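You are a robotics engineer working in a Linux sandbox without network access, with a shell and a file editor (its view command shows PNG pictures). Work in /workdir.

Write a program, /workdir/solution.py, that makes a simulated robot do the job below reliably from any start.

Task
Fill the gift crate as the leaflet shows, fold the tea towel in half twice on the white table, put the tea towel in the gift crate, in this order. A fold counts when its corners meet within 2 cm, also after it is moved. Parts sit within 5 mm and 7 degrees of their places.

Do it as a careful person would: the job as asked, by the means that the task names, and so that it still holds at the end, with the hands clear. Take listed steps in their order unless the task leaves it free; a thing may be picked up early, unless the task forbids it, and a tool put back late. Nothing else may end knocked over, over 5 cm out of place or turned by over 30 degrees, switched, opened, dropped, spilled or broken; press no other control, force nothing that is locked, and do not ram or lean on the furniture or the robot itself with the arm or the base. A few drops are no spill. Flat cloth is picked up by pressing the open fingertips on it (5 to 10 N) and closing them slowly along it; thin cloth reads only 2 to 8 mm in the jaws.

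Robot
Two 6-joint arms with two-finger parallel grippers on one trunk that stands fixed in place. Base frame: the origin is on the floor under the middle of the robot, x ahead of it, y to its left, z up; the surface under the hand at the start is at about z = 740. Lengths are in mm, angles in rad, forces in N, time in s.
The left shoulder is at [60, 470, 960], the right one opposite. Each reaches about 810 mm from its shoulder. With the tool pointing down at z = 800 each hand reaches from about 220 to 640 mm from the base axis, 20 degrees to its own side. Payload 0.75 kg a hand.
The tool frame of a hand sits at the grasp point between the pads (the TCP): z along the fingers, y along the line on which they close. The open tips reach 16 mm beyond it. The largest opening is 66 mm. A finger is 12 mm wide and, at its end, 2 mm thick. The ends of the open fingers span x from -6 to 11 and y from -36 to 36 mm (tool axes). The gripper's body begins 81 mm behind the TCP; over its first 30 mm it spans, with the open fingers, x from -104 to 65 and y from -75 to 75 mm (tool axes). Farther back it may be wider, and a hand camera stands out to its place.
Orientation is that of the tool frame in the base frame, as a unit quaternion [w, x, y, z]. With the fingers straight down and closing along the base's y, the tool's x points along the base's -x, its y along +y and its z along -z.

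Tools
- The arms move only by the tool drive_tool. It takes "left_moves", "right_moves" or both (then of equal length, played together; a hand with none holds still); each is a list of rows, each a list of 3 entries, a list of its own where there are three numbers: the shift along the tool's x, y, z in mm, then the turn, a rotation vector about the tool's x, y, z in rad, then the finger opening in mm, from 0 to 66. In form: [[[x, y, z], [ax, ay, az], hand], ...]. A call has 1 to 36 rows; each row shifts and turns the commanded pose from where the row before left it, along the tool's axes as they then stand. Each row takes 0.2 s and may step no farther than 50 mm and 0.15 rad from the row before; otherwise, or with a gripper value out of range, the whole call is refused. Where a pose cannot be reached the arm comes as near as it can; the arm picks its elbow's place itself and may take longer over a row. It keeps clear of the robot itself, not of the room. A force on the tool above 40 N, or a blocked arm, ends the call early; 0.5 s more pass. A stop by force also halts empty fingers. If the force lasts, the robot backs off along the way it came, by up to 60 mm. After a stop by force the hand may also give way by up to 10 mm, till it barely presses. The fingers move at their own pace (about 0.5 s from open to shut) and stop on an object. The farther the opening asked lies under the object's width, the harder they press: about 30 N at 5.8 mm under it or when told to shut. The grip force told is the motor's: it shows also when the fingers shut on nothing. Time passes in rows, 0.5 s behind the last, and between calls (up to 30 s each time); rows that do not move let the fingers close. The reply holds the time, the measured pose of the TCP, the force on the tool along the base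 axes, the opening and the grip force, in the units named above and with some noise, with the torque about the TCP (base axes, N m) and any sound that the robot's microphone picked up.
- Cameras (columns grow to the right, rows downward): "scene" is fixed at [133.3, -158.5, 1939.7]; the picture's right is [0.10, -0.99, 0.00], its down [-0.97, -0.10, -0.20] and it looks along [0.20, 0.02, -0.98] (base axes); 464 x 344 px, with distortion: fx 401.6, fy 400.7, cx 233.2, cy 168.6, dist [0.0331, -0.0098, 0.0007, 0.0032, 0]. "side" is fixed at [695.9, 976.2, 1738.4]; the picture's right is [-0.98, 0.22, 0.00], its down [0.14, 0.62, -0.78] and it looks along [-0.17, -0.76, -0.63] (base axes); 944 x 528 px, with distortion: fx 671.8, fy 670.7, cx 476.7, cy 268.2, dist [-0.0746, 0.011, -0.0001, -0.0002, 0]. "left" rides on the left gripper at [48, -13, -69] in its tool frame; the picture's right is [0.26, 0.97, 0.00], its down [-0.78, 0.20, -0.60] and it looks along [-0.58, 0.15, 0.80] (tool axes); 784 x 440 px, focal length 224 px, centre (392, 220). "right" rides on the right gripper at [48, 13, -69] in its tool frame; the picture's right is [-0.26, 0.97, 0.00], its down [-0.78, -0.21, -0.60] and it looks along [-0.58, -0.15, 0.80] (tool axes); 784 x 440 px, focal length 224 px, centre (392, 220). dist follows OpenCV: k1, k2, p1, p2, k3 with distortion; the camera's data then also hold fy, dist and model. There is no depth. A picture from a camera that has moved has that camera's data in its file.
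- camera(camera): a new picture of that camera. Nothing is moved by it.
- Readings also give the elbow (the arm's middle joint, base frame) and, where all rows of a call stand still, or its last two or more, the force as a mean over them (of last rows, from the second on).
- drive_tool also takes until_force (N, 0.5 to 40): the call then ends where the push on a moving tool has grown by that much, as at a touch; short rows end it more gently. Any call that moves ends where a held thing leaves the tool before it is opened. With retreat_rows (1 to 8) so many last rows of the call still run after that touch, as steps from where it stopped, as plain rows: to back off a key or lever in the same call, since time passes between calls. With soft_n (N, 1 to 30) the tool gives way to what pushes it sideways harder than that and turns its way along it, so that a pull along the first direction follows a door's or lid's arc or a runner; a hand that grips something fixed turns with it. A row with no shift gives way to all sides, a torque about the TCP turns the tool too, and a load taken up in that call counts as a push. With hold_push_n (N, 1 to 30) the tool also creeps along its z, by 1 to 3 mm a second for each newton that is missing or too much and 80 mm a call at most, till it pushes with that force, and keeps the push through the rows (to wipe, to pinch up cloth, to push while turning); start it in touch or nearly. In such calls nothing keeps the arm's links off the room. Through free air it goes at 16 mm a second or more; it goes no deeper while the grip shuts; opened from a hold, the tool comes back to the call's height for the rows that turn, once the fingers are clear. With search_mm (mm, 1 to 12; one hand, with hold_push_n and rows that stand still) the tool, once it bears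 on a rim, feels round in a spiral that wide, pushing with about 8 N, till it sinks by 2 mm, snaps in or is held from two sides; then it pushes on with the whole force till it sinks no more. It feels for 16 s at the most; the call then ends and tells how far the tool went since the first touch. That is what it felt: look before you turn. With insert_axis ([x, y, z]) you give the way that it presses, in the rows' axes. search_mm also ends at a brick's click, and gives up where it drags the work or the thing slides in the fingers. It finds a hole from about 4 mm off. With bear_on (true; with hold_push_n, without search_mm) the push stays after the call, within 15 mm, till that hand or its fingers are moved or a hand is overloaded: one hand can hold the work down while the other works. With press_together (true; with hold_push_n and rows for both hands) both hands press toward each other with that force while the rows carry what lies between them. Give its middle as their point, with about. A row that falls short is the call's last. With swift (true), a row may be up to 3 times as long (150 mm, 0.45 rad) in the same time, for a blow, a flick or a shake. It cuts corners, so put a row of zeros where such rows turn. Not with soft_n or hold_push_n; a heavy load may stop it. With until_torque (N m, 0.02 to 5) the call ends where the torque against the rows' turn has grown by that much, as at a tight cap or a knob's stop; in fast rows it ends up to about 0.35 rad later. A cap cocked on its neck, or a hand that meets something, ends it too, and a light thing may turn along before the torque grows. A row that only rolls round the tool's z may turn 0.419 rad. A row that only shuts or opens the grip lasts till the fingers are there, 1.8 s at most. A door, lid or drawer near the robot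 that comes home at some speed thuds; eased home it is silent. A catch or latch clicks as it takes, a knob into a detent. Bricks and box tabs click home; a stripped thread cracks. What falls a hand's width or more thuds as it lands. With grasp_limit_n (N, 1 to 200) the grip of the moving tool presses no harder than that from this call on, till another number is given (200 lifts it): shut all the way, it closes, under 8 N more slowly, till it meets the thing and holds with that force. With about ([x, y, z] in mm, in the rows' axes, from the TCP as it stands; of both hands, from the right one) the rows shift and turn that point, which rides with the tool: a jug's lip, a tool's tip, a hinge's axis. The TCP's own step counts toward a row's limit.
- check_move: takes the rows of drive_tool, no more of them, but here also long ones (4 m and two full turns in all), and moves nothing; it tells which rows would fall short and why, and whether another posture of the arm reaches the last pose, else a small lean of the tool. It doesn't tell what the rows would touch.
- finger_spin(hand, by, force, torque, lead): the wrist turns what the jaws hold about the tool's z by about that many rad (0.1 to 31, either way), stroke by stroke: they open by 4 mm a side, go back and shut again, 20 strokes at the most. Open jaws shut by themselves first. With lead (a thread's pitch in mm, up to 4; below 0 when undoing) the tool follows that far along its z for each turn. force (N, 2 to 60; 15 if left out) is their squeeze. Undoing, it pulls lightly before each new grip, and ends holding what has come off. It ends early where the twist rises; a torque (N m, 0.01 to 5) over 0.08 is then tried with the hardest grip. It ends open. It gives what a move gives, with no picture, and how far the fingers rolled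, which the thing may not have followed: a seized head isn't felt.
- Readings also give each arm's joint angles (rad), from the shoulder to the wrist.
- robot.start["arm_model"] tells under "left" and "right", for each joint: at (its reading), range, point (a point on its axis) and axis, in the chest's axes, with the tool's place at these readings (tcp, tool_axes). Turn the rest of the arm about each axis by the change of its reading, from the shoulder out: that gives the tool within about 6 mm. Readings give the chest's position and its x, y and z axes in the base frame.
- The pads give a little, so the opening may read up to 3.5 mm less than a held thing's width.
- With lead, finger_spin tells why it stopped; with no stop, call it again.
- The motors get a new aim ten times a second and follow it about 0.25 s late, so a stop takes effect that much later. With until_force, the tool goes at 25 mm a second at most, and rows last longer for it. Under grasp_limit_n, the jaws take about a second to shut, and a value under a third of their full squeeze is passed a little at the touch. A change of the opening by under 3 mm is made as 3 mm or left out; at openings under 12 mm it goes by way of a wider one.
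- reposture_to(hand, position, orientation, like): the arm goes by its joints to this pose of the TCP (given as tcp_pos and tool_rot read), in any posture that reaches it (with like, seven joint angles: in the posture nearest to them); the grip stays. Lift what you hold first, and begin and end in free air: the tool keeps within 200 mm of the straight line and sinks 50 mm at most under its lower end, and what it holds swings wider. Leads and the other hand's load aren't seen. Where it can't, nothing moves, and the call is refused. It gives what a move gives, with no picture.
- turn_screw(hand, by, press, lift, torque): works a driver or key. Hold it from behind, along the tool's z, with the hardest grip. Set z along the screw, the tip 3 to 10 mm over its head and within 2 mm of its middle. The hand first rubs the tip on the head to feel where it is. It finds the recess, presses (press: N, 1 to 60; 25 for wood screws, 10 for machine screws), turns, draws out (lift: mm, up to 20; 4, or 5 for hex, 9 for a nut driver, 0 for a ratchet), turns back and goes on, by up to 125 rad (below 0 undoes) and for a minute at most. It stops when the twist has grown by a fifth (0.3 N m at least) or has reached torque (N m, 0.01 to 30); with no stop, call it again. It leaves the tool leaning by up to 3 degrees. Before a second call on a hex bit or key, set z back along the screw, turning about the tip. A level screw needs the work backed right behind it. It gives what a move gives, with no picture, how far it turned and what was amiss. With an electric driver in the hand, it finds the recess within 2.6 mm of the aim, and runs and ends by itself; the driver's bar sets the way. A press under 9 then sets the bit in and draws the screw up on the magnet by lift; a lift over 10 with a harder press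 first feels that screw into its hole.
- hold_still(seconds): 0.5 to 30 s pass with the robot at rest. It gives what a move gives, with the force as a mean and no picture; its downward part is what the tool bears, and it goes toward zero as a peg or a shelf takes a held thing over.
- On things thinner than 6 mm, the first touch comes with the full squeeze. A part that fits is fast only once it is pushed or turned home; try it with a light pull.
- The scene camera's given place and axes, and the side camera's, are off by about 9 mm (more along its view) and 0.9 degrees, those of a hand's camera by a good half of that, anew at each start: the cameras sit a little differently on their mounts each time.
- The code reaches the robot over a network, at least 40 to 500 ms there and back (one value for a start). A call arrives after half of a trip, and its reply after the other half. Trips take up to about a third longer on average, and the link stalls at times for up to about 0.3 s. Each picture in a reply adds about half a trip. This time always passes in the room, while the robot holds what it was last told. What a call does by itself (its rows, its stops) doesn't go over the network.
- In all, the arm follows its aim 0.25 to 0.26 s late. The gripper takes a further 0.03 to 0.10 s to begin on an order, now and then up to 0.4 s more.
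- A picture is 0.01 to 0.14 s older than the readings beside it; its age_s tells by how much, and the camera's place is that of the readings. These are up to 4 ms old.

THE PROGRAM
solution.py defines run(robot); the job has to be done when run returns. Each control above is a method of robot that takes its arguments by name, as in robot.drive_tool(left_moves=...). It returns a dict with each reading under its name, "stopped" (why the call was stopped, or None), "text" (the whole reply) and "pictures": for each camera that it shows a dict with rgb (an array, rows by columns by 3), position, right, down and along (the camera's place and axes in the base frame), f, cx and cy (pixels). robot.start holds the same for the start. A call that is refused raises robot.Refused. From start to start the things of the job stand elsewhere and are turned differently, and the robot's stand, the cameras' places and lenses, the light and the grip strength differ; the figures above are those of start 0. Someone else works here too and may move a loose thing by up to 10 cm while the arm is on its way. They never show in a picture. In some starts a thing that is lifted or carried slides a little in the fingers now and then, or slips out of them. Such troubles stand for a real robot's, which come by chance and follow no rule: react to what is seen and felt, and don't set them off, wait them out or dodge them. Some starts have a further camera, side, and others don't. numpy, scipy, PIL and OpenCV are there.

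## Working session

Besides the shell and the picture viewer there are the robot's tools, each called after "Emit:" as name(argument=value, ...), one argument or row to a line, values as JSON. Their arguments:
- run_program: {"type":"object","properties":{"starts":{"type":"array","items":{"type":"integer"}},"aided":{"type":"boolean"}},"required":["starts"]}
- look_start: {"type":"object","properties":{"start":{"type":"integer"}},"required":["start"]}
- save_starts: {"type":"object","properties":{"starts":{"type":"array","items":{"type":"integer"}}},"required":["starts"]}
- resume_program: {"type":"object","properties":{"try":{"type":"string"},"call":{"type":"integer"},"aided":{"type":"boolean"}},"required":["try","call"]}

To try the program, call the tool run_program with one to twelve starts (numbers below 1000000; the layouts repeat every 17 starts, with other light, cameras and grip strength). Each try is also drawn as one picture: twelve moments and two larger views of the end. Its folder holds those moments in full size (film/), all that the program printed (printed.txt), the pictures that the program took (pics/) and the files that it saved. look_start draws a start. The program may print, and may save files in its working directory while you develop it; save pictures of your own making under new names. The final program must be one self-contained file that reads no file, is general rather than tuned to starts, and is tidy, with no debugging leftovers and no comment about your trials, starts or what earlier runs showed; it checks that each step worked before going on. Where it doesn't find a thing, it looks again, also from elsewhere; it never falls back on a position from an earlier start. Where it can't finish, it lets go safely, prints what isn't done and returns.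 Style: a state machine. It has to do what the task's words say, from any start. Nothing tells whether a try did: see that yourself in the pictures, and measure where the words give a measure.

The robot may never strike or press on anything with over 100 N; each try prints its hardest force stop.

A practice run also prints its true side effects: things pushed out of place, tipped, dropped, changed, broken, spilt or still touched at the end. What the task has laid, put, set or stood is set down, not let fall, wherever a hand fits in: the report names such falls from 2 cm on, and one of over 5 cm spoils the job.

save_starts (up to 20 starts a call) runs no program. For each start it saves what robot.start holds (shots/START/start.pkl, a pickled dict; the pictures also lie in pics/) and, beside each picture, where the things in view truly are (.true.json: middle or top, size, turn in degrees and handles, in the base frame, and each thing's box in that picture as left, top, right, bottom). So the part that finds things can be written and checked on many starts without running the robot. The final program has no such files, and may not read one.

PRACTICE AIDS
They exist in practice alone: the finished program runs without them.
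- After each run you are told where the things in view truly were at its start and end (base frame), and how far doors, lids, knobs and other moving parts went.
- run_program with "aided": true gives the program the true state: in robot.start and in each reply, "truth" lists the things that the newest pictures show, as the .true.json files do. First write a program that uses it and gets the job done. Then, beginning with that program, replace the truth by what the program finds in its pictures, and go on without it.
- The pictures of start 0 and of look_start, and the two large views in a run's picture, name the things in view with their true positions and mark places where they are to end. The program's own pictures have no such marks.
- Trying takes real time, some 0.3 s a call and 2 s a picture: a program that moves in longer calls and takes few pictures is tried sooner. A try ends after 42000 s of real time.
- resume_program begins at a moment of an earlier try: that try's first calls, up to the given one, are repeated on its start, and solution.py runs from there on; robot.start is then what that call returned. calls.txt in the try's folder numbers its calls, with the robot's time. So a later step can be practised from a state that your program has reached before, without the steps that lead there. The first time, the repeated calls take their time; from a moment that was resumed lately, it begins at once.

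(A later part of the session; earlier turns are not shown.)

```bash
cd /workdir; sed -n 258,478p src/i_towel.py
```

```text
    def shove(self, places, spots):
        """Slide the flat towel through some places, with each hand's fingertips pressed on a spot of it."""
        track = places[:1]
        for place in places[1:]:
            begin, way = track[-1], gap(track[-1], place)
            rows = math.ceil(norm(way * (1, 1, 1, 0, 0, 130)) / 11)
            track += [nudged(begin, way * (i + 1) / rows) for i in range(rows)]

        def touching(arm, place, spot, yaw):
            point = apply(place, spot)
            reach = at_height(point - arm.shoulder, 0)
            lean = (0.12 + 0.75 * ramp(norm(reach), 470, 730)) * unit(reach) - 0.3 * ramp(point[0], 310, 240) * EX
            return tips_at(point, downward(heading(place[:3, 0]) + yaw, norm(lean), heading(lean)))

        def tours(arm, spot):
            for yaw in np.arange(16) * math.pi / 8:
                poses = [touching(arm, place, spot, yaw) for place in track]
                strain = max(map(arm.strain, poses))
                if strain < math.inf and all(clearance(hand(0), T, self.obstacles()) > 14 for T in poses):
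                    yield strain, poses
        for (_, left), (_, right) in sorted(itertools.product(*map(tours, self.bench.arms, spots)),
                                            key=lambda pair: pair[0][0] + pair[1][0]):
            if all(clearance(hand(0), A, [(hand(0), B)]) > 24 for A, B in zip(left, right)):
                break
        else:
            raise Trouble("the hands cannot get there")
        steps = {self.left: [(T, 0) for T in left], self.right: [(T, 0) for T in right]}
        dbg('  shove', *[max(arm.strain(T) for T, _ in steps[arm]) for arm in steps], min(clearance(hand(0), A, [(hand(0), B)], 60) for (A, _), (B, _) in zip(*steps.values())))  # DEV
        for arm, stops in steps.items():
            self.bench.go(arm, shifted(stops[0][0], 55 * UP), 0)
        self.play(*(path.line(steps[path.arm][-1][0], 10).by(50 * UP, 12) for path in self.pressing(steps, 4.0)))
        dbg('SHOVED', *own(), stack())  # DEV

    def stretch(self, most):
        """Move the hands apart until the cloth holds them back, or are `most` apart. Gives the length between them."""
        def apart(poses):
            return apply(poses[0], NIP) - apply(poses[1], NIP)
        lags = []
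        while True:
            told = apart([arm.goal for arm in self.bench.arms])
            span = norm(apart([arm.pose for arm in self.bench.arms]))
            lags.append(norm(told) - span)
            if norm(told) > most - 5 or lags[-1] > min(lags) + 10:
                dbg('  stretch', span, np.round(lags), self.left.force, self.right.force, *own())  # DEV
                return span
            more = min(22, most - norm(told)) / 2
            self.play(*(Path(arm).by(arm.outward * more * unit(told)) for arm in self.bench.arms))

    def facing(self, arm, point, distance, aside, lean):
        """A pose with the fingertips some way before a point in the air, about `aside` from the arm's own way."""
        offers = []
        for turn, more in itertools.product((0, -0.2, 0.2, -0.4, 0.4), (0, -0.15, 0.15, -0.3, 0.3)):
            way = heading(point - arm.shoulder) - arm.outward * aside + turn
            T = tips_at(point - distance * toward(way), downward(way, lean + more))
            offers.append((arm.strain(T) + 5 * abs(turn) + 5 * abs(more), T))
        return self.choose({arm: offers})[arm]

    def lowest_in(self, arm, guess):
        """The eye of a hand's camera, and the point beside a guess in whose line the towel's lowest corner hangs, or None."""
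        view = self.bench.look(arm)
        rows, columns = np.nonzero(self.bench.towel_pixels(view))
        points = view.on_plane(np.c_[columns, rows], guess, at_height(guess - view.eye, 0))
        points = points[np.linalg.norm((points - guess)[:, :2], axis=1) < 150]
        if len(points) < 100:
            return None
        return view.eye, points[np.linalg.norm(points - points[points[:, 2].argmin()], axis=1) < 32].mean(0)

    def catch(self, holder, taker):
        """Take the lowest corner of the hanging towel, found from three sides. Tells whether that worked; None if it is too high."""
        bench, sights = self.bench, []
        point = at_height(tips(holder), TABLE + 170)
        for distance, rise, aside, lean in ((170, -20, 0, 0.8), (120, -50, -0.55, 0.8), (120, -50, 0.55, 0.8), (60, -8, 0.55, 1.2)):
            bench.go(taker, self.facing(taker, point + rise * UP, distance, aside, lean), OPEN)
            sights.append(self.lowest_in(taker, point))
            if sights[-1] is None:
                return None if len(sights) == 1 else False
            point, miss = crossing(sights[-3:]) if len(sights) > 1 else (sights[0][1], 0)
            if norm((point - tips(holder))[:2]) > 150 or point[2] < TABLE + 60:
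                return False
            if len(sights) == 1 and point[2] > TABLE + 260:
                return None
        dbg('  lowest', point.round(), miss, 'true', (min(own(), key=lambda c: c[2]) - point).round())  # DEV
        T = backed(tips_at(point, taker.goal[:3, :3]), -12)
        if miss > 15 or taker.strain(T) == math.inf:
            return False
        self.play(Path(taker).line(T, 15))
        bench.settle(taker, within=3, tries=1)
        self.play(Path(taker).open(0).wait(1))
        bench.look(taker); dbg('  caught', taker.width, *own())  # DEV
        if taker.width < CLOTH:
            self.play(Path(taker).open(OPEN).line(backed(T, 80), 30))
            return False
        self.yaws[taker] = tool_yaw(T)
        return True


class Folder(Hands):
    def __init__(self, bench):
        super().__init__(bench)
        self.site = None  # the middle of the line on which the corners are to lie, along the table's near edge
        self.swaps = self.flips = self.hangs = 0  # how often it has changed hands, changed ends and been hung up again
        self.span = None  # the length of cloth between the hands
        self.corners = None  # the two near corners of the towel where it lies, the left first
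        self.pinches = {}  # for each hand that has pinched a flat corner, how
        self.leading = None  # the way from the folded towel's middle to the edge that is held

    def abreast(self, x, y, height, apart=None):
        return [self.site + (x, y + side * (apart or self.span) / 2, height) for side in (1, -1)]

    def farthest(self, x, y):
        """How far, up to x, both hands can go beyond the site."""
        x = min(x, 580 - self.site[0])
        while max(norm((point - arm.shoulder)[:2]) for arm, point in zip(self.bench.arms, self.abreast(x, y, 0))) > 700:
            x -= 10
        return x

    def patch(self, view):
        points = self.bench.towel_points(view)
        if len(points) < 300:
            raise Trouble("the towel is not to be seen")
        return points

    def corner_in(self, view, expected, reach=110.0):
        """The corner that a view shows near an expected one, and whether all around its tip is in sight."""
        points = self.bench.towel_points(view, near(pose(expected.tip), reach + 12), 1.0)
        if len(points) < 300:
            return expected, False
        found = corner_of(points, -expected.inward)
        around = found.tip + [6 * toward(angle) for angle in range(6)]
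        clear = view.shows(around).all() and abs(found.tip - expected.tip).max() < reach
        blur = 1.3 * norm(found.tip - view.eye) / view.focal[0]
        found = found._replace(tip=found.tip + blur * found.inward)
        dbg('  corner', view.arm and view.arm.side, clear, found.tip[:2].round(), round(heading(found.inward) / DEG), round(found.blunt), 'true', (min(own(), key=lambda c: norm(c - found.tip)) - found.tip).round())  # DEV
        return found, clear

    def find_corner(self, arm, corner, reach=110.0):
        """Look closely for the corner that is expected to lie like this one."""
        seen = corner
        for distance in (200, 300, 220):
            view = self.bench.peek(arm, seen.tip, distance, lean=0.2)
            seen, clear = self.corner_in(view, Corner(seen.tip, corner.inward), reach)
            if clear:
                return seen
        raise Trouble("a corner is not to be seen")

    def choose_site(self):
        """Choose where to fold. Gives how far the crate has to go to the right for that."""
        bench = self.bench
        x, crate = bench.edges[0] + 40, apply(bench.crate, CRATE.points)[:, 1].max()
        others = np.vstack([apply(bench.fixtures[model], model.points) for model in (HOLDER, BLOCK)])[:, :2]

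        def cost(y):
            room = np.linalg.norm(others - (x + 130, y), axis=1).min()
            return abs(y) / 100 + 2 * ramp(room, 245, 195) ** 2 + 20 * ramp(room, 200, 100) + (crate > y - 215)
        y = min(range(-110, 90, 10), key=cost)
        self.site = vec(x, y, TABLE)
        dbg('site', self.site, np.linalg.norm(others - (x + 130, y), axis=1).min(), crate)  # DEV
        return crate - (y - 235) if crate > y - 215 else 0

    def lift_towel(self):
        """Take the heap by the part that sticks out most."""
        bench = self.bench
        bench.park()
        middle = self.patch(bench.look()).mean(0)
        arm = self.left if middle[1] > 0 else self.right
        self.swaps, self.flips, self.hangs, self.pinches = 0, 0, 0, {}
        for attempt in range(4):
            points = self.patch(bench.peek(arm, middle - 30 * EX, 330, lean=0.05))
            middle = points.mean(0)
            room = at_floor(bench.free_space(bench.things()), points)
            end = points[np.argmax(np.linalg.norm(points - middle, axis=1) + 3 * np.minimum(room, 25)
                                   - 0.3 * np.linalg.norm(points - arm.shoulder, axis=1))]
            inward = unit(points[np.linalg.norm(points - end, axis=1) < 50].mean(0) - end)
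            bench.heap = []
            self.pinch({arm: Pinch(at_height(end, TABLE) + (26 + 8 * attempt) * inward, range(6), 40 + 8 * attempt)}, 4 + 2 * attempt)
            if self.yaws:
                self.draw([at_height(middle, TABLE + 220)], step=35)
                return State.TAKE_DIAGONAL
        raise Trouble("the fingers do not catch it")

    def take_diagonal(self):
        """Let the towel hang from one hand and take its lowest corner with the other, until they hold a diagonal."""
        bench = self.bench
        (holder,) = self.yaws
        taker, x, y = bench.other(holder), 360 - self.site[0], 50 - self.site[1]
        height, self.swaps = DIAGONAL + 80, self.swaps + 1
        for yaw in (1, 2.3, -0.3, 1.7, 0.4, 1) * (self.swaps < 6):
            self.yaws[holder] = -holder.outward * yaw
            self.draw([self.site + (x, y, height)], step=35, rest=3)
            caught = self.catch(holder, taker)
            if caught:
                break
            height = max(height - 130 * (caught is None), 330)
        else:
            raise Trouble("the fingers do not catch it")
        self.draw(self.abreast(x, y, 330, min(norm(tips(holder) - tips(taker)) - 25, DIAGONAL - 95)), step=35)
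        self.span = self.stretch(DIAGONAL - 55) - 15
        if self.span > TOWEL_LENGTH - 30 and (taker is self.right or self.swaps > 1):
            return State.TAKE_EDGE
        return self.pass_to(taker, x, y, 280)

    def let_down(self, y, hanging):
        """Let the end of the towel down in front of the table."""
        gap_x = max(-110, 180 - self.site[0])
        for x, z, step, rest in ((0, 45, 32, 0), (gap_x, 40, 14, 4), (gap_x, -45, 20, 0)):
            left, right = self.abreast(x, y, hanging + z)
            left[0] = max(left[0], 180 + 90 * ramp(left[1], 300, 400))  # clear of its own shoulder
            self.draw([left, right], step=step, rest=rest)

    def lay(self, y, hanging):
        """Draw the towel over the table's edge, so that its end trails flat. Gives a view from above."""
        far = self.farthest(0.8 * hanging, y)
        height = hanging * (math.sqrt(0.02 + 1.35 * (1 - far / hanging)) - 0.14)
        self.let_down(y, hanging)
        self.draw(self.abreast(20, y, height), self.abreast(far, y, height), step=22)
        for _ in range(3):
            view = self.bench.look()
            lack = self.site[0] - np.percentile(self.patch(view)[:, 0], 0.2)
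            dbg('  laid', far, height, lack)  # DEV
            if lack < 20 or height > hanging - 70:
```

```bash
cd /workdir; cat src/j_job.py; cat exp/full.py exp/res.py; sed -n 1,60p exp/x1.py
```

```text
# --------------------------------------------------------------------------
# The state machine
# --------------------------------------------------------------------------

class Job:
    def __init__(self, robot):
        self.bench = Bench(robot)
        self.packer, self.folder = Packer(self.bench), Folder(self.bench)
        self.state = State.SURVEY
        self.mishaps = collections.Counter()
        self.crate_place = None  # where the crate belongs while it stands aside
        self.stowed = False

    def steps(self):
        """For each state, its step and the state that follows a mishap in it."""
        packer, folder = self.packer, self.folder
        return {
            State.SURVEY: (packer.survey, State.SURVEY),
            State.NEXT_PART: (packer.next_part, State.RESCUE_PART),
            State.FIND_PART: (packer.find_part, State.RESCUE_PART),
            State.PICK: (packer.pick, State.RESCUE_PART),
            State.CARRY: (packer.carry, State.RESCUE_PART),
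            State.HAND_OVER: (packer.hand_over, State.RESCUE_PART),
            State.SET_ASIDE: (packer.set_aside, State.RESCUE_PART),
            State.PLACE: (packer.place, State.RESCUE_PART),
            State.CHECK_PART: (packer.check_part, State.RESCUE_PART),
            State.RESCUE_PART: (packer.rescue_part, State.RESCUE_PART),
            State.MAKE_ROOM: (self.make_room, State.MAKE_ROOM),
            State.LIFT_TOWEL: (folder.lift_towel, State.RESCUE_TOWEL),
            State.TAKE_DIAGONAL: (folder.take_diagonal, State.RESCUE_TOWEL),
            State.TAKE_EDGE: (folder.take_edge, State.RESCUE_TOWEL),
            State.SPREAD: (folder.spread, State.RESCUE_TOWEL),
            State.TAKE_END: (folder.take_end, State.RESCUE_TOWEL),
            State.FIRST_FOLD: (folder.first_fold, State.RESCUE_TOWEL),
            State.TURN_TOWEL: (folder.turn_towel, State.RESCUE_TOWEL),
            State.SECOND_FOLD: (folder.second_fold, State.RESCUE_TOWEL),
            State.TAKE_FOLDED: (folder.take_folded, State.RESCUE_TOWEL),
            State.STOW: (folder.stow, State.RESCUE_TOWEL),
            State.RESCUE_TOWEL: (folder.rescue_towel, State.RESCUE_TOWEL),
            State.INSPECT: (self.inspect, State.RESCUE_TOWEL),
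            State.RETURN_CRATE: (self.return_crate, State.RETURN_CRATE),
        }

    def make_room(self):
        """Slide the crate aside if the towel needs its place."""
        bench = self.bench
        bench.follow_crate()
        shift, place = self.folder.choose_site(), bench.crate[:3, 3]
        if shift:
            self.crate_place = place if self.crate_place is None else self.crate_place
            self.packer.slide_crate(place - shift * EY)
        return State.LIFT_TOWEL

    def return_crate(self):
        if self.crate_place is not None:
            self.packer.slide_crate(self.crate_place)
        self.crate_place = None
        self.bench.park()
        return State.DONE

    def inspect(self):
        """See that the towel lies within the crate."""
        bench = self.bench
        bench.park()
        points = apply(inv(bench.crate), bench.towel_points(bench.look(), z=TABLE + 20))
        dbg('inspect', len(points), points.min(0), points.max(0), [seat_err(p) for p in bench.parts])  # DEV
        self.stowed = True
        return State.RETURN_CRATE

    def give_up(self, reason):
        """Set down what the hands hold, and tell what is left to do."""
        bench, packer = self.bench, self.packer
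        for part in filter(None, map(bench.load, bench.arms)):
            with contextlib.suppress(Trouble):
                packer.put_away(part)
        with contextlib.suppress(Trouble):
            if self.folder.yaws:
                self.folder.rescue_towel()
        with contextlib.suppress(Trouble):
            self.return_crate()
        undone = [f"the {part.name} is not in its place" for part in bench.parts if not part.packed]
        undone += ["the towel is not folded and in the crate"] * (not self.stowed)
        undone += ["the crate is not back in its place"] * (self.crate_place is not None)
        print(f"Stopped, because {reason}. Not done: {'; '.join(undone)}.")

    def run(self):
        while self.state is not State.DONE:
            step, fallback = self.steps()[self.state]
            checkpoint(self)  # DEV
            try:
                self.state = step()
            except (Trouble, self.bench.robot.Refused) as trouble:
                dbg('TROUBLE', self.state.name, trouble); [self.bench.look(a) for a in (*self.bench.arms, None)]  # DEV
                self.mishaps[fallback, self.packer.part] += 1
                self.mishaps[fallback, self.packer.part] += 2 * (fallback is State.RESCUE_TOWEL)  # DEV
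                if self.mishaps[fallback, self.packer.part] > 7:
                    self.give_up(f"in step {self.state.name} {trouble}")
                    return
                self.state = fallback
        print("The crate is filled, and the folded towel lies in it.")


def run(robot):
    Job(robot).run()

import os
DROP = {137: 'divider', 140: 'spoon', 143: 'dipper', 146: 'yellow jar'}.get(int((os.getcwd().split('start') + ['0'])[1] or 0))
_take = Packer.take
def take(self, part, arm, grip, T):
    global DROP
    _take(self, part, arm, grip, T)
    if part.name == DROP:
        DROP = None; b = self.bench
        b.move(Path(arm).by(vec(-30, -70 * arm.outward, 10))); b.move(Path(arm).open(30).wait(3).open(0).wait(1)); dbg('DROPPED')
Packer.take = take
_give_up = Job.give_up
def run(robot):
    def go():
        job = Job(robot)
        def give_up(reason):
            dbg('GIVE UP', reason)
            p = job.packer.part
            if p is None or job.state is State.SURVEY: return _give_up(job, reason)
            with contextlib.suppress(Trouble):
                if p.arm: job.packer.put_away(p)
            p.arm, p.packed, job.state = None, True, State.NEXT_PART; job.run()
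        job.give_up = give_up
        job.run()
    guarded(go)

def run(robot):
    def go():
        job = auto_restore(robot); ORDER[0] = None
        import glob
        for l in open(glob.glob('/workdir/runs/054_start%d/dbg.txt' % K)[0]):
            if 'F1 order' in l: ORDER[0] = [int(x) for x in l.split()[-4:]]
        job.folder.take_folded = job.folder.rescue_towel = lambda: State.DONE
        job.run()
    guarded(go)

import os
K = int((os.getcwd().split('start') + ['0'])[1] or 0)
SIDEWAYS = np.array([[-1.0, 0, 0], [0, 0, -1], [0, -1, 0]])
CLAMP = vec(28, -22, 0)
ARCH = Pinch(vec(56, -30, 0), [math.pi / 2], 66, -EX, 1.6)
CHORD = 24


def wedge(self, frame, point, opening=0.0, roll=0.0):
    """The pose of a hand that points into a frame's left side as flat as it can, with its lower fingertip at a point."""
    for pitch in np.arange(0.3, 1, 0.015):
        R = frame[:3, :3] @ rot(pitch * EX) @ SIDEWAYS @ rot(-roll * UP)
        T = pose(apply(frame, point) - R @ (TIP - np.sign(R[2, 1]) * opening / 2 * EY), R)
        if apply(T, PALM)[:, 2].min() > TABLE + 9 and clearance(hand(opening), T, self.bench.things(), 16) > 15:
            break
    return T


def note(self, frame, *words, cams=None):
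    b = self.bench
    [b.look(a) for a in cams or b.arms]
    C = apply(inv(frame), own() + (3, -2, 0))
    dbg(*words, [a.width for a in b.arms], *[g6(gap(a.goal, a.pose))[:3] for a in b.arms], *[tuple(int(x) for x in c.round()) for c in (C[list(ORDER[0])] if ORDER[0] and len(C) == 4 else C)], stack())


def clamp_corners(self):
    bench, left, right = self.bench, self.left, self.right
    frame = self.placed(0)
    frame[:3, 3] = self.corners[0].tip
    arch = ARCH._replace(point=apply(frame, ARCH.point), yaws=np.add(ARCH.yaws, heading(frame[:3, 0])), away=-frame[:3, 0])
    crown = ARCH.point[0] - CHORD / 2 - 5
    beside, inside = (wedge(self, frame, (crown, y, 4), 60) for y in (22, CLAMP[1]))
    bench.go(left, shifted(beside, 40 * UP + 30 * frame[:3, 1]), 60)
    goal = tips_at(arch.point + 4.5 * UP, downward(arch.yaws[0], 0.7))
    dbg('  strain', left.strain(beside), left.strain(inside), right.strain(goal), clearance(hand(60), inside, [(hand(CHORD), opened(goal, arch, CHORD))], 60), clearance(hand(60), beside, self.bench.things(), 60))
    steps = [(opened(goal, arch, opening), opening) for opening in np.linspace(arch.opening, CHORD, 11)]
    bench.go(right, shifted(steps[0][0], 55 * UP), arch.opening)
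    self.play(*self.pressing({right: steps}, 7.0))
    self.play(Path(left).line(shifted(beside, 4 * UP - 0 * frame[:3, 1]), 16).by(-10 * frame[:3, 1], 5))
    bench.settle(left, tries=1)
    note(self, frame, 'ARCH'); side_view()
    self.play(Path(left).line(shifted(inside, 2 * UP), 6))
    note(self, frame, 'INSIDE')
    path = Path(left)
    for opening in (50, 40, 30, 21, 13, 0):
        path.open(opening).add(wedge(self, frame, (crown, CLAMP[1], 20 - opening / 4), opening))
    self.play(path.wait(1))
    note(self, frame, 'CLAMPED')
    self.play(Path(right).open(CHORD + 14).line(shifted(opened(goal, arch, CHORD + 14), 6 * UP), 8).by(-60 * goal[:3, 2], 20))
    self.play(Path(left).line(wedge(self, frame, CLAMP + (3, 0, 22)), 8))
    note(self, frame, 'FREED')
    if left.width < CLOTH:
        raise Trouble("the fingers do not catch it")
    self.yaws[left] = 0
    for extra in (0, 3, 6):
        pinch = DOUBLE_PINCHES[1]
        self.pinches[right] = pinch._replace(point=pinch.point + extra * (vec(1, 1, 0) - pinch.away), opening=pinch.opening + extra)
        self.pinch({right: at_corner(self.corners[1], self.pinches[right])})
        if right in self.yaws:
```

```bash
cd /workdir; cat exp/dev.py; grep -n "def second_fold" -A62 tmp/src_050/i_towel.py
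```

```text
NAMES = {'red jar': 'rhubarb sauce jar', 'purple jar': 'chia jam jar', 'yellow jar': 'maple syrup jar', 'green jar': 'chutney jar', 'divider': 'crate divider', 'spoon': 'jam spoon', 'dipper': 'syrup dipper'}
def g6(g): return np.r_[g[:3], g[3:] / DEG].round(1)
def gs(g): return '%s/%d/w%d' % (apply(g.tool, TIP).round(), round(math.acos(-g.tool[2, 2]) / DEG), g.width)
def err(part, T):
    t = LOG.truth.get(NAMES.get(part.name))
    if not t: return '--'
    return np.r_[apply(T, part.model.high * UP / 2) - t['centre'], wrap(heading(T[:3, 0]) / DEG - t['yaw'], 180) * (part.turns is TWOFOLD), math.acos(min(1, T[2, 2])) / DEG, t['tilt']].round(1)
def seat_err(part):
    t, c = LOG.truth.get(NAMES.get(part.name)), LOG.truth.get('gift crate')
    if not t: return '--'
    C = level(at_height(c['centre'], 740), c['yaw'] * DEG)
    return np.r_[apply(inv(C @ part.home), t['centre']) - part.model.high * UP / 2, wrap(t['yaw'] - c['yaw'], 180), t['tilt']].round(1)
def rel_err(b, part, T):
    t, c = LOG.truth.get(NAMES.get(part.name)), LOG.truth.get('gift crate')
    if not t: return '--'
    return (apply(inv(b.crate) @ T, part.model.high * UP / 2) - apply(inv(level(at_height(c['centre'], 740), c['yaw'] * DEG)), t['centre'])).round(1)
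def own(): return np.array(LOG.truth['tea towel']['own_corners'])
def gaps(): C = own(); return [int(norm(C[i] - C[j])) for i, j in ((0, 3), (1, 2), (0, 1), (2, 3), (0, 2), (1, 3))]
def checkpoint(job):
    "save what is needed to resume"
    b = job.bench
    dbg('==', job.state.name)
    d = dict(state=job.state.name, err=[o.error for o in (b.scene, b.left, b.right)], seat=[a.seat for a in b.arms],
             arm=[(a.command, a.opening, a.aim, a.trim, a.play) for a in b.arms], crate=b.crate if CRATE in b.marks else None,
             fix=list(b.fixtures.values()), crate_place=job.crate_place, heap=b.heap[0][0].parts[0] if b.heap else None, edges=b.edges,
             parts=[dict(p.__dict__, model=None, grips=None, turns=None, arm=p.arm and p.arm.side, grip=p.grip and p.grips.index(p.grip)) for p in b.parts],
             part=job.packer.part and job.packer.part.name,
             folder={k: [tuple(c) for c in v] if k == 'corners' and v else v for k, v in job.folder.__dict__.items() if k not in ('bench', 'left', 'right', 'yaws', 'pinches') and not callable(v)}, pinches={a.side: tuple(y) for a, y in job.folder.pinches.items()}, yaws={a.side: y for a, y in job.folder.yaws.items()})
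    with contextlib.suppress(Exception): _pk.dumps(d); _cps[LOG.n] = d; _pk.dump(_cps, open('cp.pkl', 'wb'))
_cps = {}
def restore(robot, run, n):
    d = _pk.load(open('/workdir/runs/%s/cp.pkl' % run, 'rb'))[n]
    now = robot.start
    first = _pk.load(open('/workdir/shots/0/start.pkl', 'rb'))
    robot.start = first; job = Job(robot); b = job.bench; robot.start = dict(now, pictures=now.get('pictures') or {})
    b.survey = Survey()
    for o, e, s in zip((b.scene, b.left, b.right), d['err'], (SCENE_SPREAD, ARM_SPREAD, ARM_SPREAD)):
        o.error = e; b.survey.register(o, s); b.survey.add([o], lambda x, e=e, s=s: (x - e) / s * 30)
    for a, s, c in zip(b.arms, d['seat'], d['arm']):
        a.read(now if 'left_tcp_pos' in now else robot.hold_still(seconds=0.5)); a.seat = s; a.command, a.opening, a.aim, a.trim, a.play = c
    b.marks[CRATE] = m = b.survey.landmark(d['crate']); b.survey.add([m], lambda e: e / vec(.5, .5, .003))
    b.fixtures = dict(zip((HOLDER, LEAFLET, BLOCK), d['fix'] + [d['parts'][-1]['pose']])); b.heap = [] if d["heap"] is None else [(Solid(d["heap"]), pose())]; b.edges = d['edges']
    for p, q in zip(b.parts, d['parts']):
        p.__dict__.update({k: v for k, v in q.items() if k in ('pose', 'last', 'in_hand', 'packed', 'home')})
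        p.arm = q['arm'] and getattr(b, q['arm']); p.grip = None if q['grip'] is None else p.grips[min(q['grip'], len(p.grips) - 1)]
        if p.name == d['part']: job.packer.part = p
    job.folder.__dict__.update(d['folder']); job.folder.yaws = {getattr(b, k): v for k, v in d['yaws'].items()}
    job.folder.corners = [Corner(*c) for c in d['folder'].get('corners') or []]
    job.folder.pinches = {getattr(b, k): Pinch(*v) for k, v in d.get('pinches', {}).items()}
    for (k, (T, w)), p in zip(sorted(d.get('grips', {}).items()), FLAT_PINCHES):
        job.folder.pinches[getattr(b, k)] = p._replace(point=vec(1, 1, 0) * (6 + w / 2) - p.away * w / 2, opening=w)
    job.state = State[d['state']]; job.crate_place = d.get('crate_place')
    return job
def guarded(f):
    try: f()
    except Exception as e:
        import traceback; dbg(traceback.format_exc()); print(repr(e)[:200])
def auto_restore(robot):
    import glob
    now = robot.start
    for fn in sorted(glob.glob('/workdir/runs/0[2-9]*/cp.pkl')):
        try: cps = _pk.load(open(fn, 'rb'))
        except Exception: continue
        f = open(fn.replace('cp.pkl', 'log.pkl'), 'rb'); last = hit = None
        while True:
            try: n, name, kw, r, t = _pk.load(f)
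            except Exception: break
            last = r if 'left_tcp_pos' in r else last
            if n in cps and abs(last['time_s'] - now.get('time_s', last['time_s'])) < 4:
                if 'left_tcp_pos' not in now: now = robot.start = robot.hold_still(seconds=0.5)
                if all(norm(np.subtract(last[k], now[k])) < 1.2 for k in ('left_tcp_pos', 'right_tcp_pos')):
                    hit = n
        if hit is not None: dbg('restored', fn, hit); job = restore(robot, fn.split('/')[-2], hit); job.bench.look(); return job
FILM = 0
def film(f, paths):
    "play a pinch in pieces, with pictures"
    if FILM and len(paths[0].rows) > 9:
        for k in (-5, -2):
            heads = []
            for p in paths: h = copy.copy(p); h.rows, p.rows = p.rows[:k], p.rows[k:]; heads.append(h)
            f.play(*heads); [f.bench.look(p.arm) for p in paths]; dbg('   film', *[(p.arm.width, tips(p.arm).round(1), round(p.arm.force[2])) for p in paths], *own())
def side_view():
    with contextlib.suppress(Exception): LOG.camera(camera='side')
def more(*a): pass
def portrait(f, four, crate=False):
    "close pictures of the stacked corners"
    b = f.bench
    if not hasattr(LOG, 'n'): return
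    C = own(); middle = at_height(np.mean(LOG.truth['tea towel']['corners'], 0), 745)
    todo = list(zip(b.arms, f.corners))[:2 - four]
    if crate: todo = [(b.right, Corner(at_height(C.mean(0), 750), unit(at_height(middle - C.mean(0), 0))))]
    with contextlib.suppress(Trouble):
        for arm, c in todo:
            for point, h in ((middle, 270), (c.tip + 55 * c.inward, 230), (c.tip + 45 * c.inward, 165))[arm is b.right and not crate:3 - crate]:
                b.go(arm, overhead(arm, point, h), OPEN); b.look(arm); dbg('  portrait', 'crate' if crate else 'F2' if four else 'F1', arm.side, h, c.tip.round(), c.inward)
            b.move(b.aside(arm))
ORDER = [None]
def stack():
    "F1: top minus bottom corner at (left, right); later: L2, L3, L4 minus L1, and the largest gap"
    C = own()
    if len(C) < 4: return ''
    D = np.linalg.norm(C[:, None] - C[None], axis=-1)
    if ORDER[0] is None: return gaps()
    l1, l2, l3, l4 = ORDER[0]; r = lambda v: tuple(int(round(x)) for x in v)
    if D[l1, l4] > 100: return 'left %s right %s' % (r(C[l2] - C[l1]), r(C[l3] - C[l4]))
    return 'L2 %s L3 %s L4 %s max %d' % (r(C[l2] - C[l1]), r(C[l3] - C[l1]), r(C[l4] - C[l1]), D.max())
_first_fold = Folder.first_fold
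def first_fold(self):
    C = own()
    if len(C) == 4:
        o = np.argsort(C[:, 2]); low, high = sorted(o[:2], key=lambda i: -C[i, 1]), sorted(o[2:], key=lambda i: -C[i, 1])
        ORDER[0] = low[0], high[0], high[1], low[1]; dbg('F1 order', *ORDER[0])
    return _first_fold(self)
Folder.first_fold = first_fold
638:    def second_fold(self):
639-        """Draw the towel nearer, which shows how much of it the fingers have taken in, and fold it away from the robot."""
640-        self.draw(self.over(-30, 30), step=12, steady=0.4)
641-        dbg('F2 low', [round(norm((c.tip - tips(a))[:2])) for a, c in zip(self.bench.arms, self.far_corners())], stack())  # DEV
642-        self.draw(self.over(-75, 110), step=14, steady=0.4)
643-        self.corners = self.far_corners()
644-        for arm, corner in zip(self.bench.arms, self.corners):
645-            pinch = mirrored(self.pinches[arm])
646-            bite = np.clip(252 - norm((corner.tip - tips(arm))[:2]), 22, 55)
647-            self.pinches[arm] = pinch._replace(point=pinch.point - (bite + pinch.point @ pinch.away) * pinch.away)
648-            dbg('F2 bite', bite)  # DEV
649-        self.draw(self.over(110, 105), self.over(48, 58), step=14, steady=0.4)
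650-        self.fold((TOWEL_WIDTH / 2, TOWEL_LENGTH / 2), self.unroll)
651-        return State.TAKE_FOLDED
652-
653-    def entry(self):
654-        """The way into the crate, and the towel's length along it if it is to fit."""
655-        crate = self.bench.crate
656-        turn = max(QUARTERS, key=lambda turn: -(crate @ turn)[1, 0])
657-        return (crate @ turn)[:3, 0], (TOWEL_LENGTH if abs(turn[0, 0]) > 0.5 else TOWEL_WIDTH) / 2
658-
659-    def take_folded(self):
660-        """Take all four layers at the middle of the folded edge that is to go first."""
661-        bench, arm = self.bench, self.right
662-        bench.follow_crate()
663-        place, (_, length) = self.placed(TOWEL_WIDTH / 2), self.entry()
664-        self.leading, skew = (place[:3, 1], 0.3) if length > TOWEL_WIDTH / 2 else (place[:3, 0], 0)
665-        brink = place[:3, 3] + length / 2 * self.leading
666-        points = bench.towel_points(bench.peek(arm, brink, 200, lean=0.2), near(pose(brink), 60), 1.0, TABLE + 5) - brink
667-        beyond = points[abs(points @ np.cross(UP, self.leading)) < 25] @ self.leading
668-        if len(beyond) < 300 or beyond.max() > 45:
669-            raise Trouble("it is not where it was")
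670-        brink += np.percentile(beyond, 99) * self.leading
671-        dbg('  brink', brink.round(), np.percentile(beyond, 99))  # DEV
672-        away = rot(skew * UP) @ self.leading
673-        self.pinch({arm: Pinch(brink - FOURFOLD_BITE * self.leading, [heading(away) + math.pi / 2], 64, away, 3.0)})
674-        if not self.yaws:
675-            raise Trouble("the fingers do not catch it")
676-        return State.STOW
677-
678-    def stow(self):
679-        """Tow the towel over the table and the crate's rim, so that its layers stay on each other."""
680-        bench, arm = self.bench, self.right
681-        way, length = self.entry()
682-        over_jars = way @ bench.crate[:3, 1] < -0.5
683-        middle = apply(bench.crate, (14 * over_jars, (Crate.SLOT - 3 - Crate.INNER) / 2, 0))
684-        height, bar = (Crate.RIM + 23 * over_jars + length / 6) * UP, 0.65 * (length - FOURFOLD_BITE)
685-        skew, lean = self.yaws[arm] - heading(self.leading), math.acos(-arm.goal[2, 2])
686-
687-        # The towel follows the hand like a trailer, whose axle is to come in line before the crate.
688-        ends = [at_height(tips(arm), TABLE) - bar * self.leading, middle - 180 * way]
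689-        axle = CubicHermiteSpline([0, 1], ends, norm(ends[1] - ends[0]) * np.array([self.leading, way]))
690-        for share in (0.15, 0.4, 0.7, 1):
691-            ahead = unit(axle(share, 1))
692-            self.yaws[arm] = heading(ahead) + skew
693-            self.draw([axle(share) + bar * ahead + min(1, 0.6 + share) * height], step=14, steady=lean)
694-            bench.look(arm); dbg('TOW', stack())  # DEV
695-        end = middle + (length / 2 - FOURFOLD_BITE + 6) * way
696-        self.draw([end - 14 * way + height], step=12, steady=lean)
697-        bench.look(arm); dbg('IN', *apply(inv(bench.crate), own()).round(), stack())  # DEV
698-        self.unpinch({arm: Pinch(end + (Crate.FLOOR + 4) * UP, [self.yaws[arm]], 40, way)})
699-        dbg('STOWED', *apply(inv(bench.crate), own()).round(), stack()); portrait(self, True)  # DEV
700-        return State.INSPECT
```

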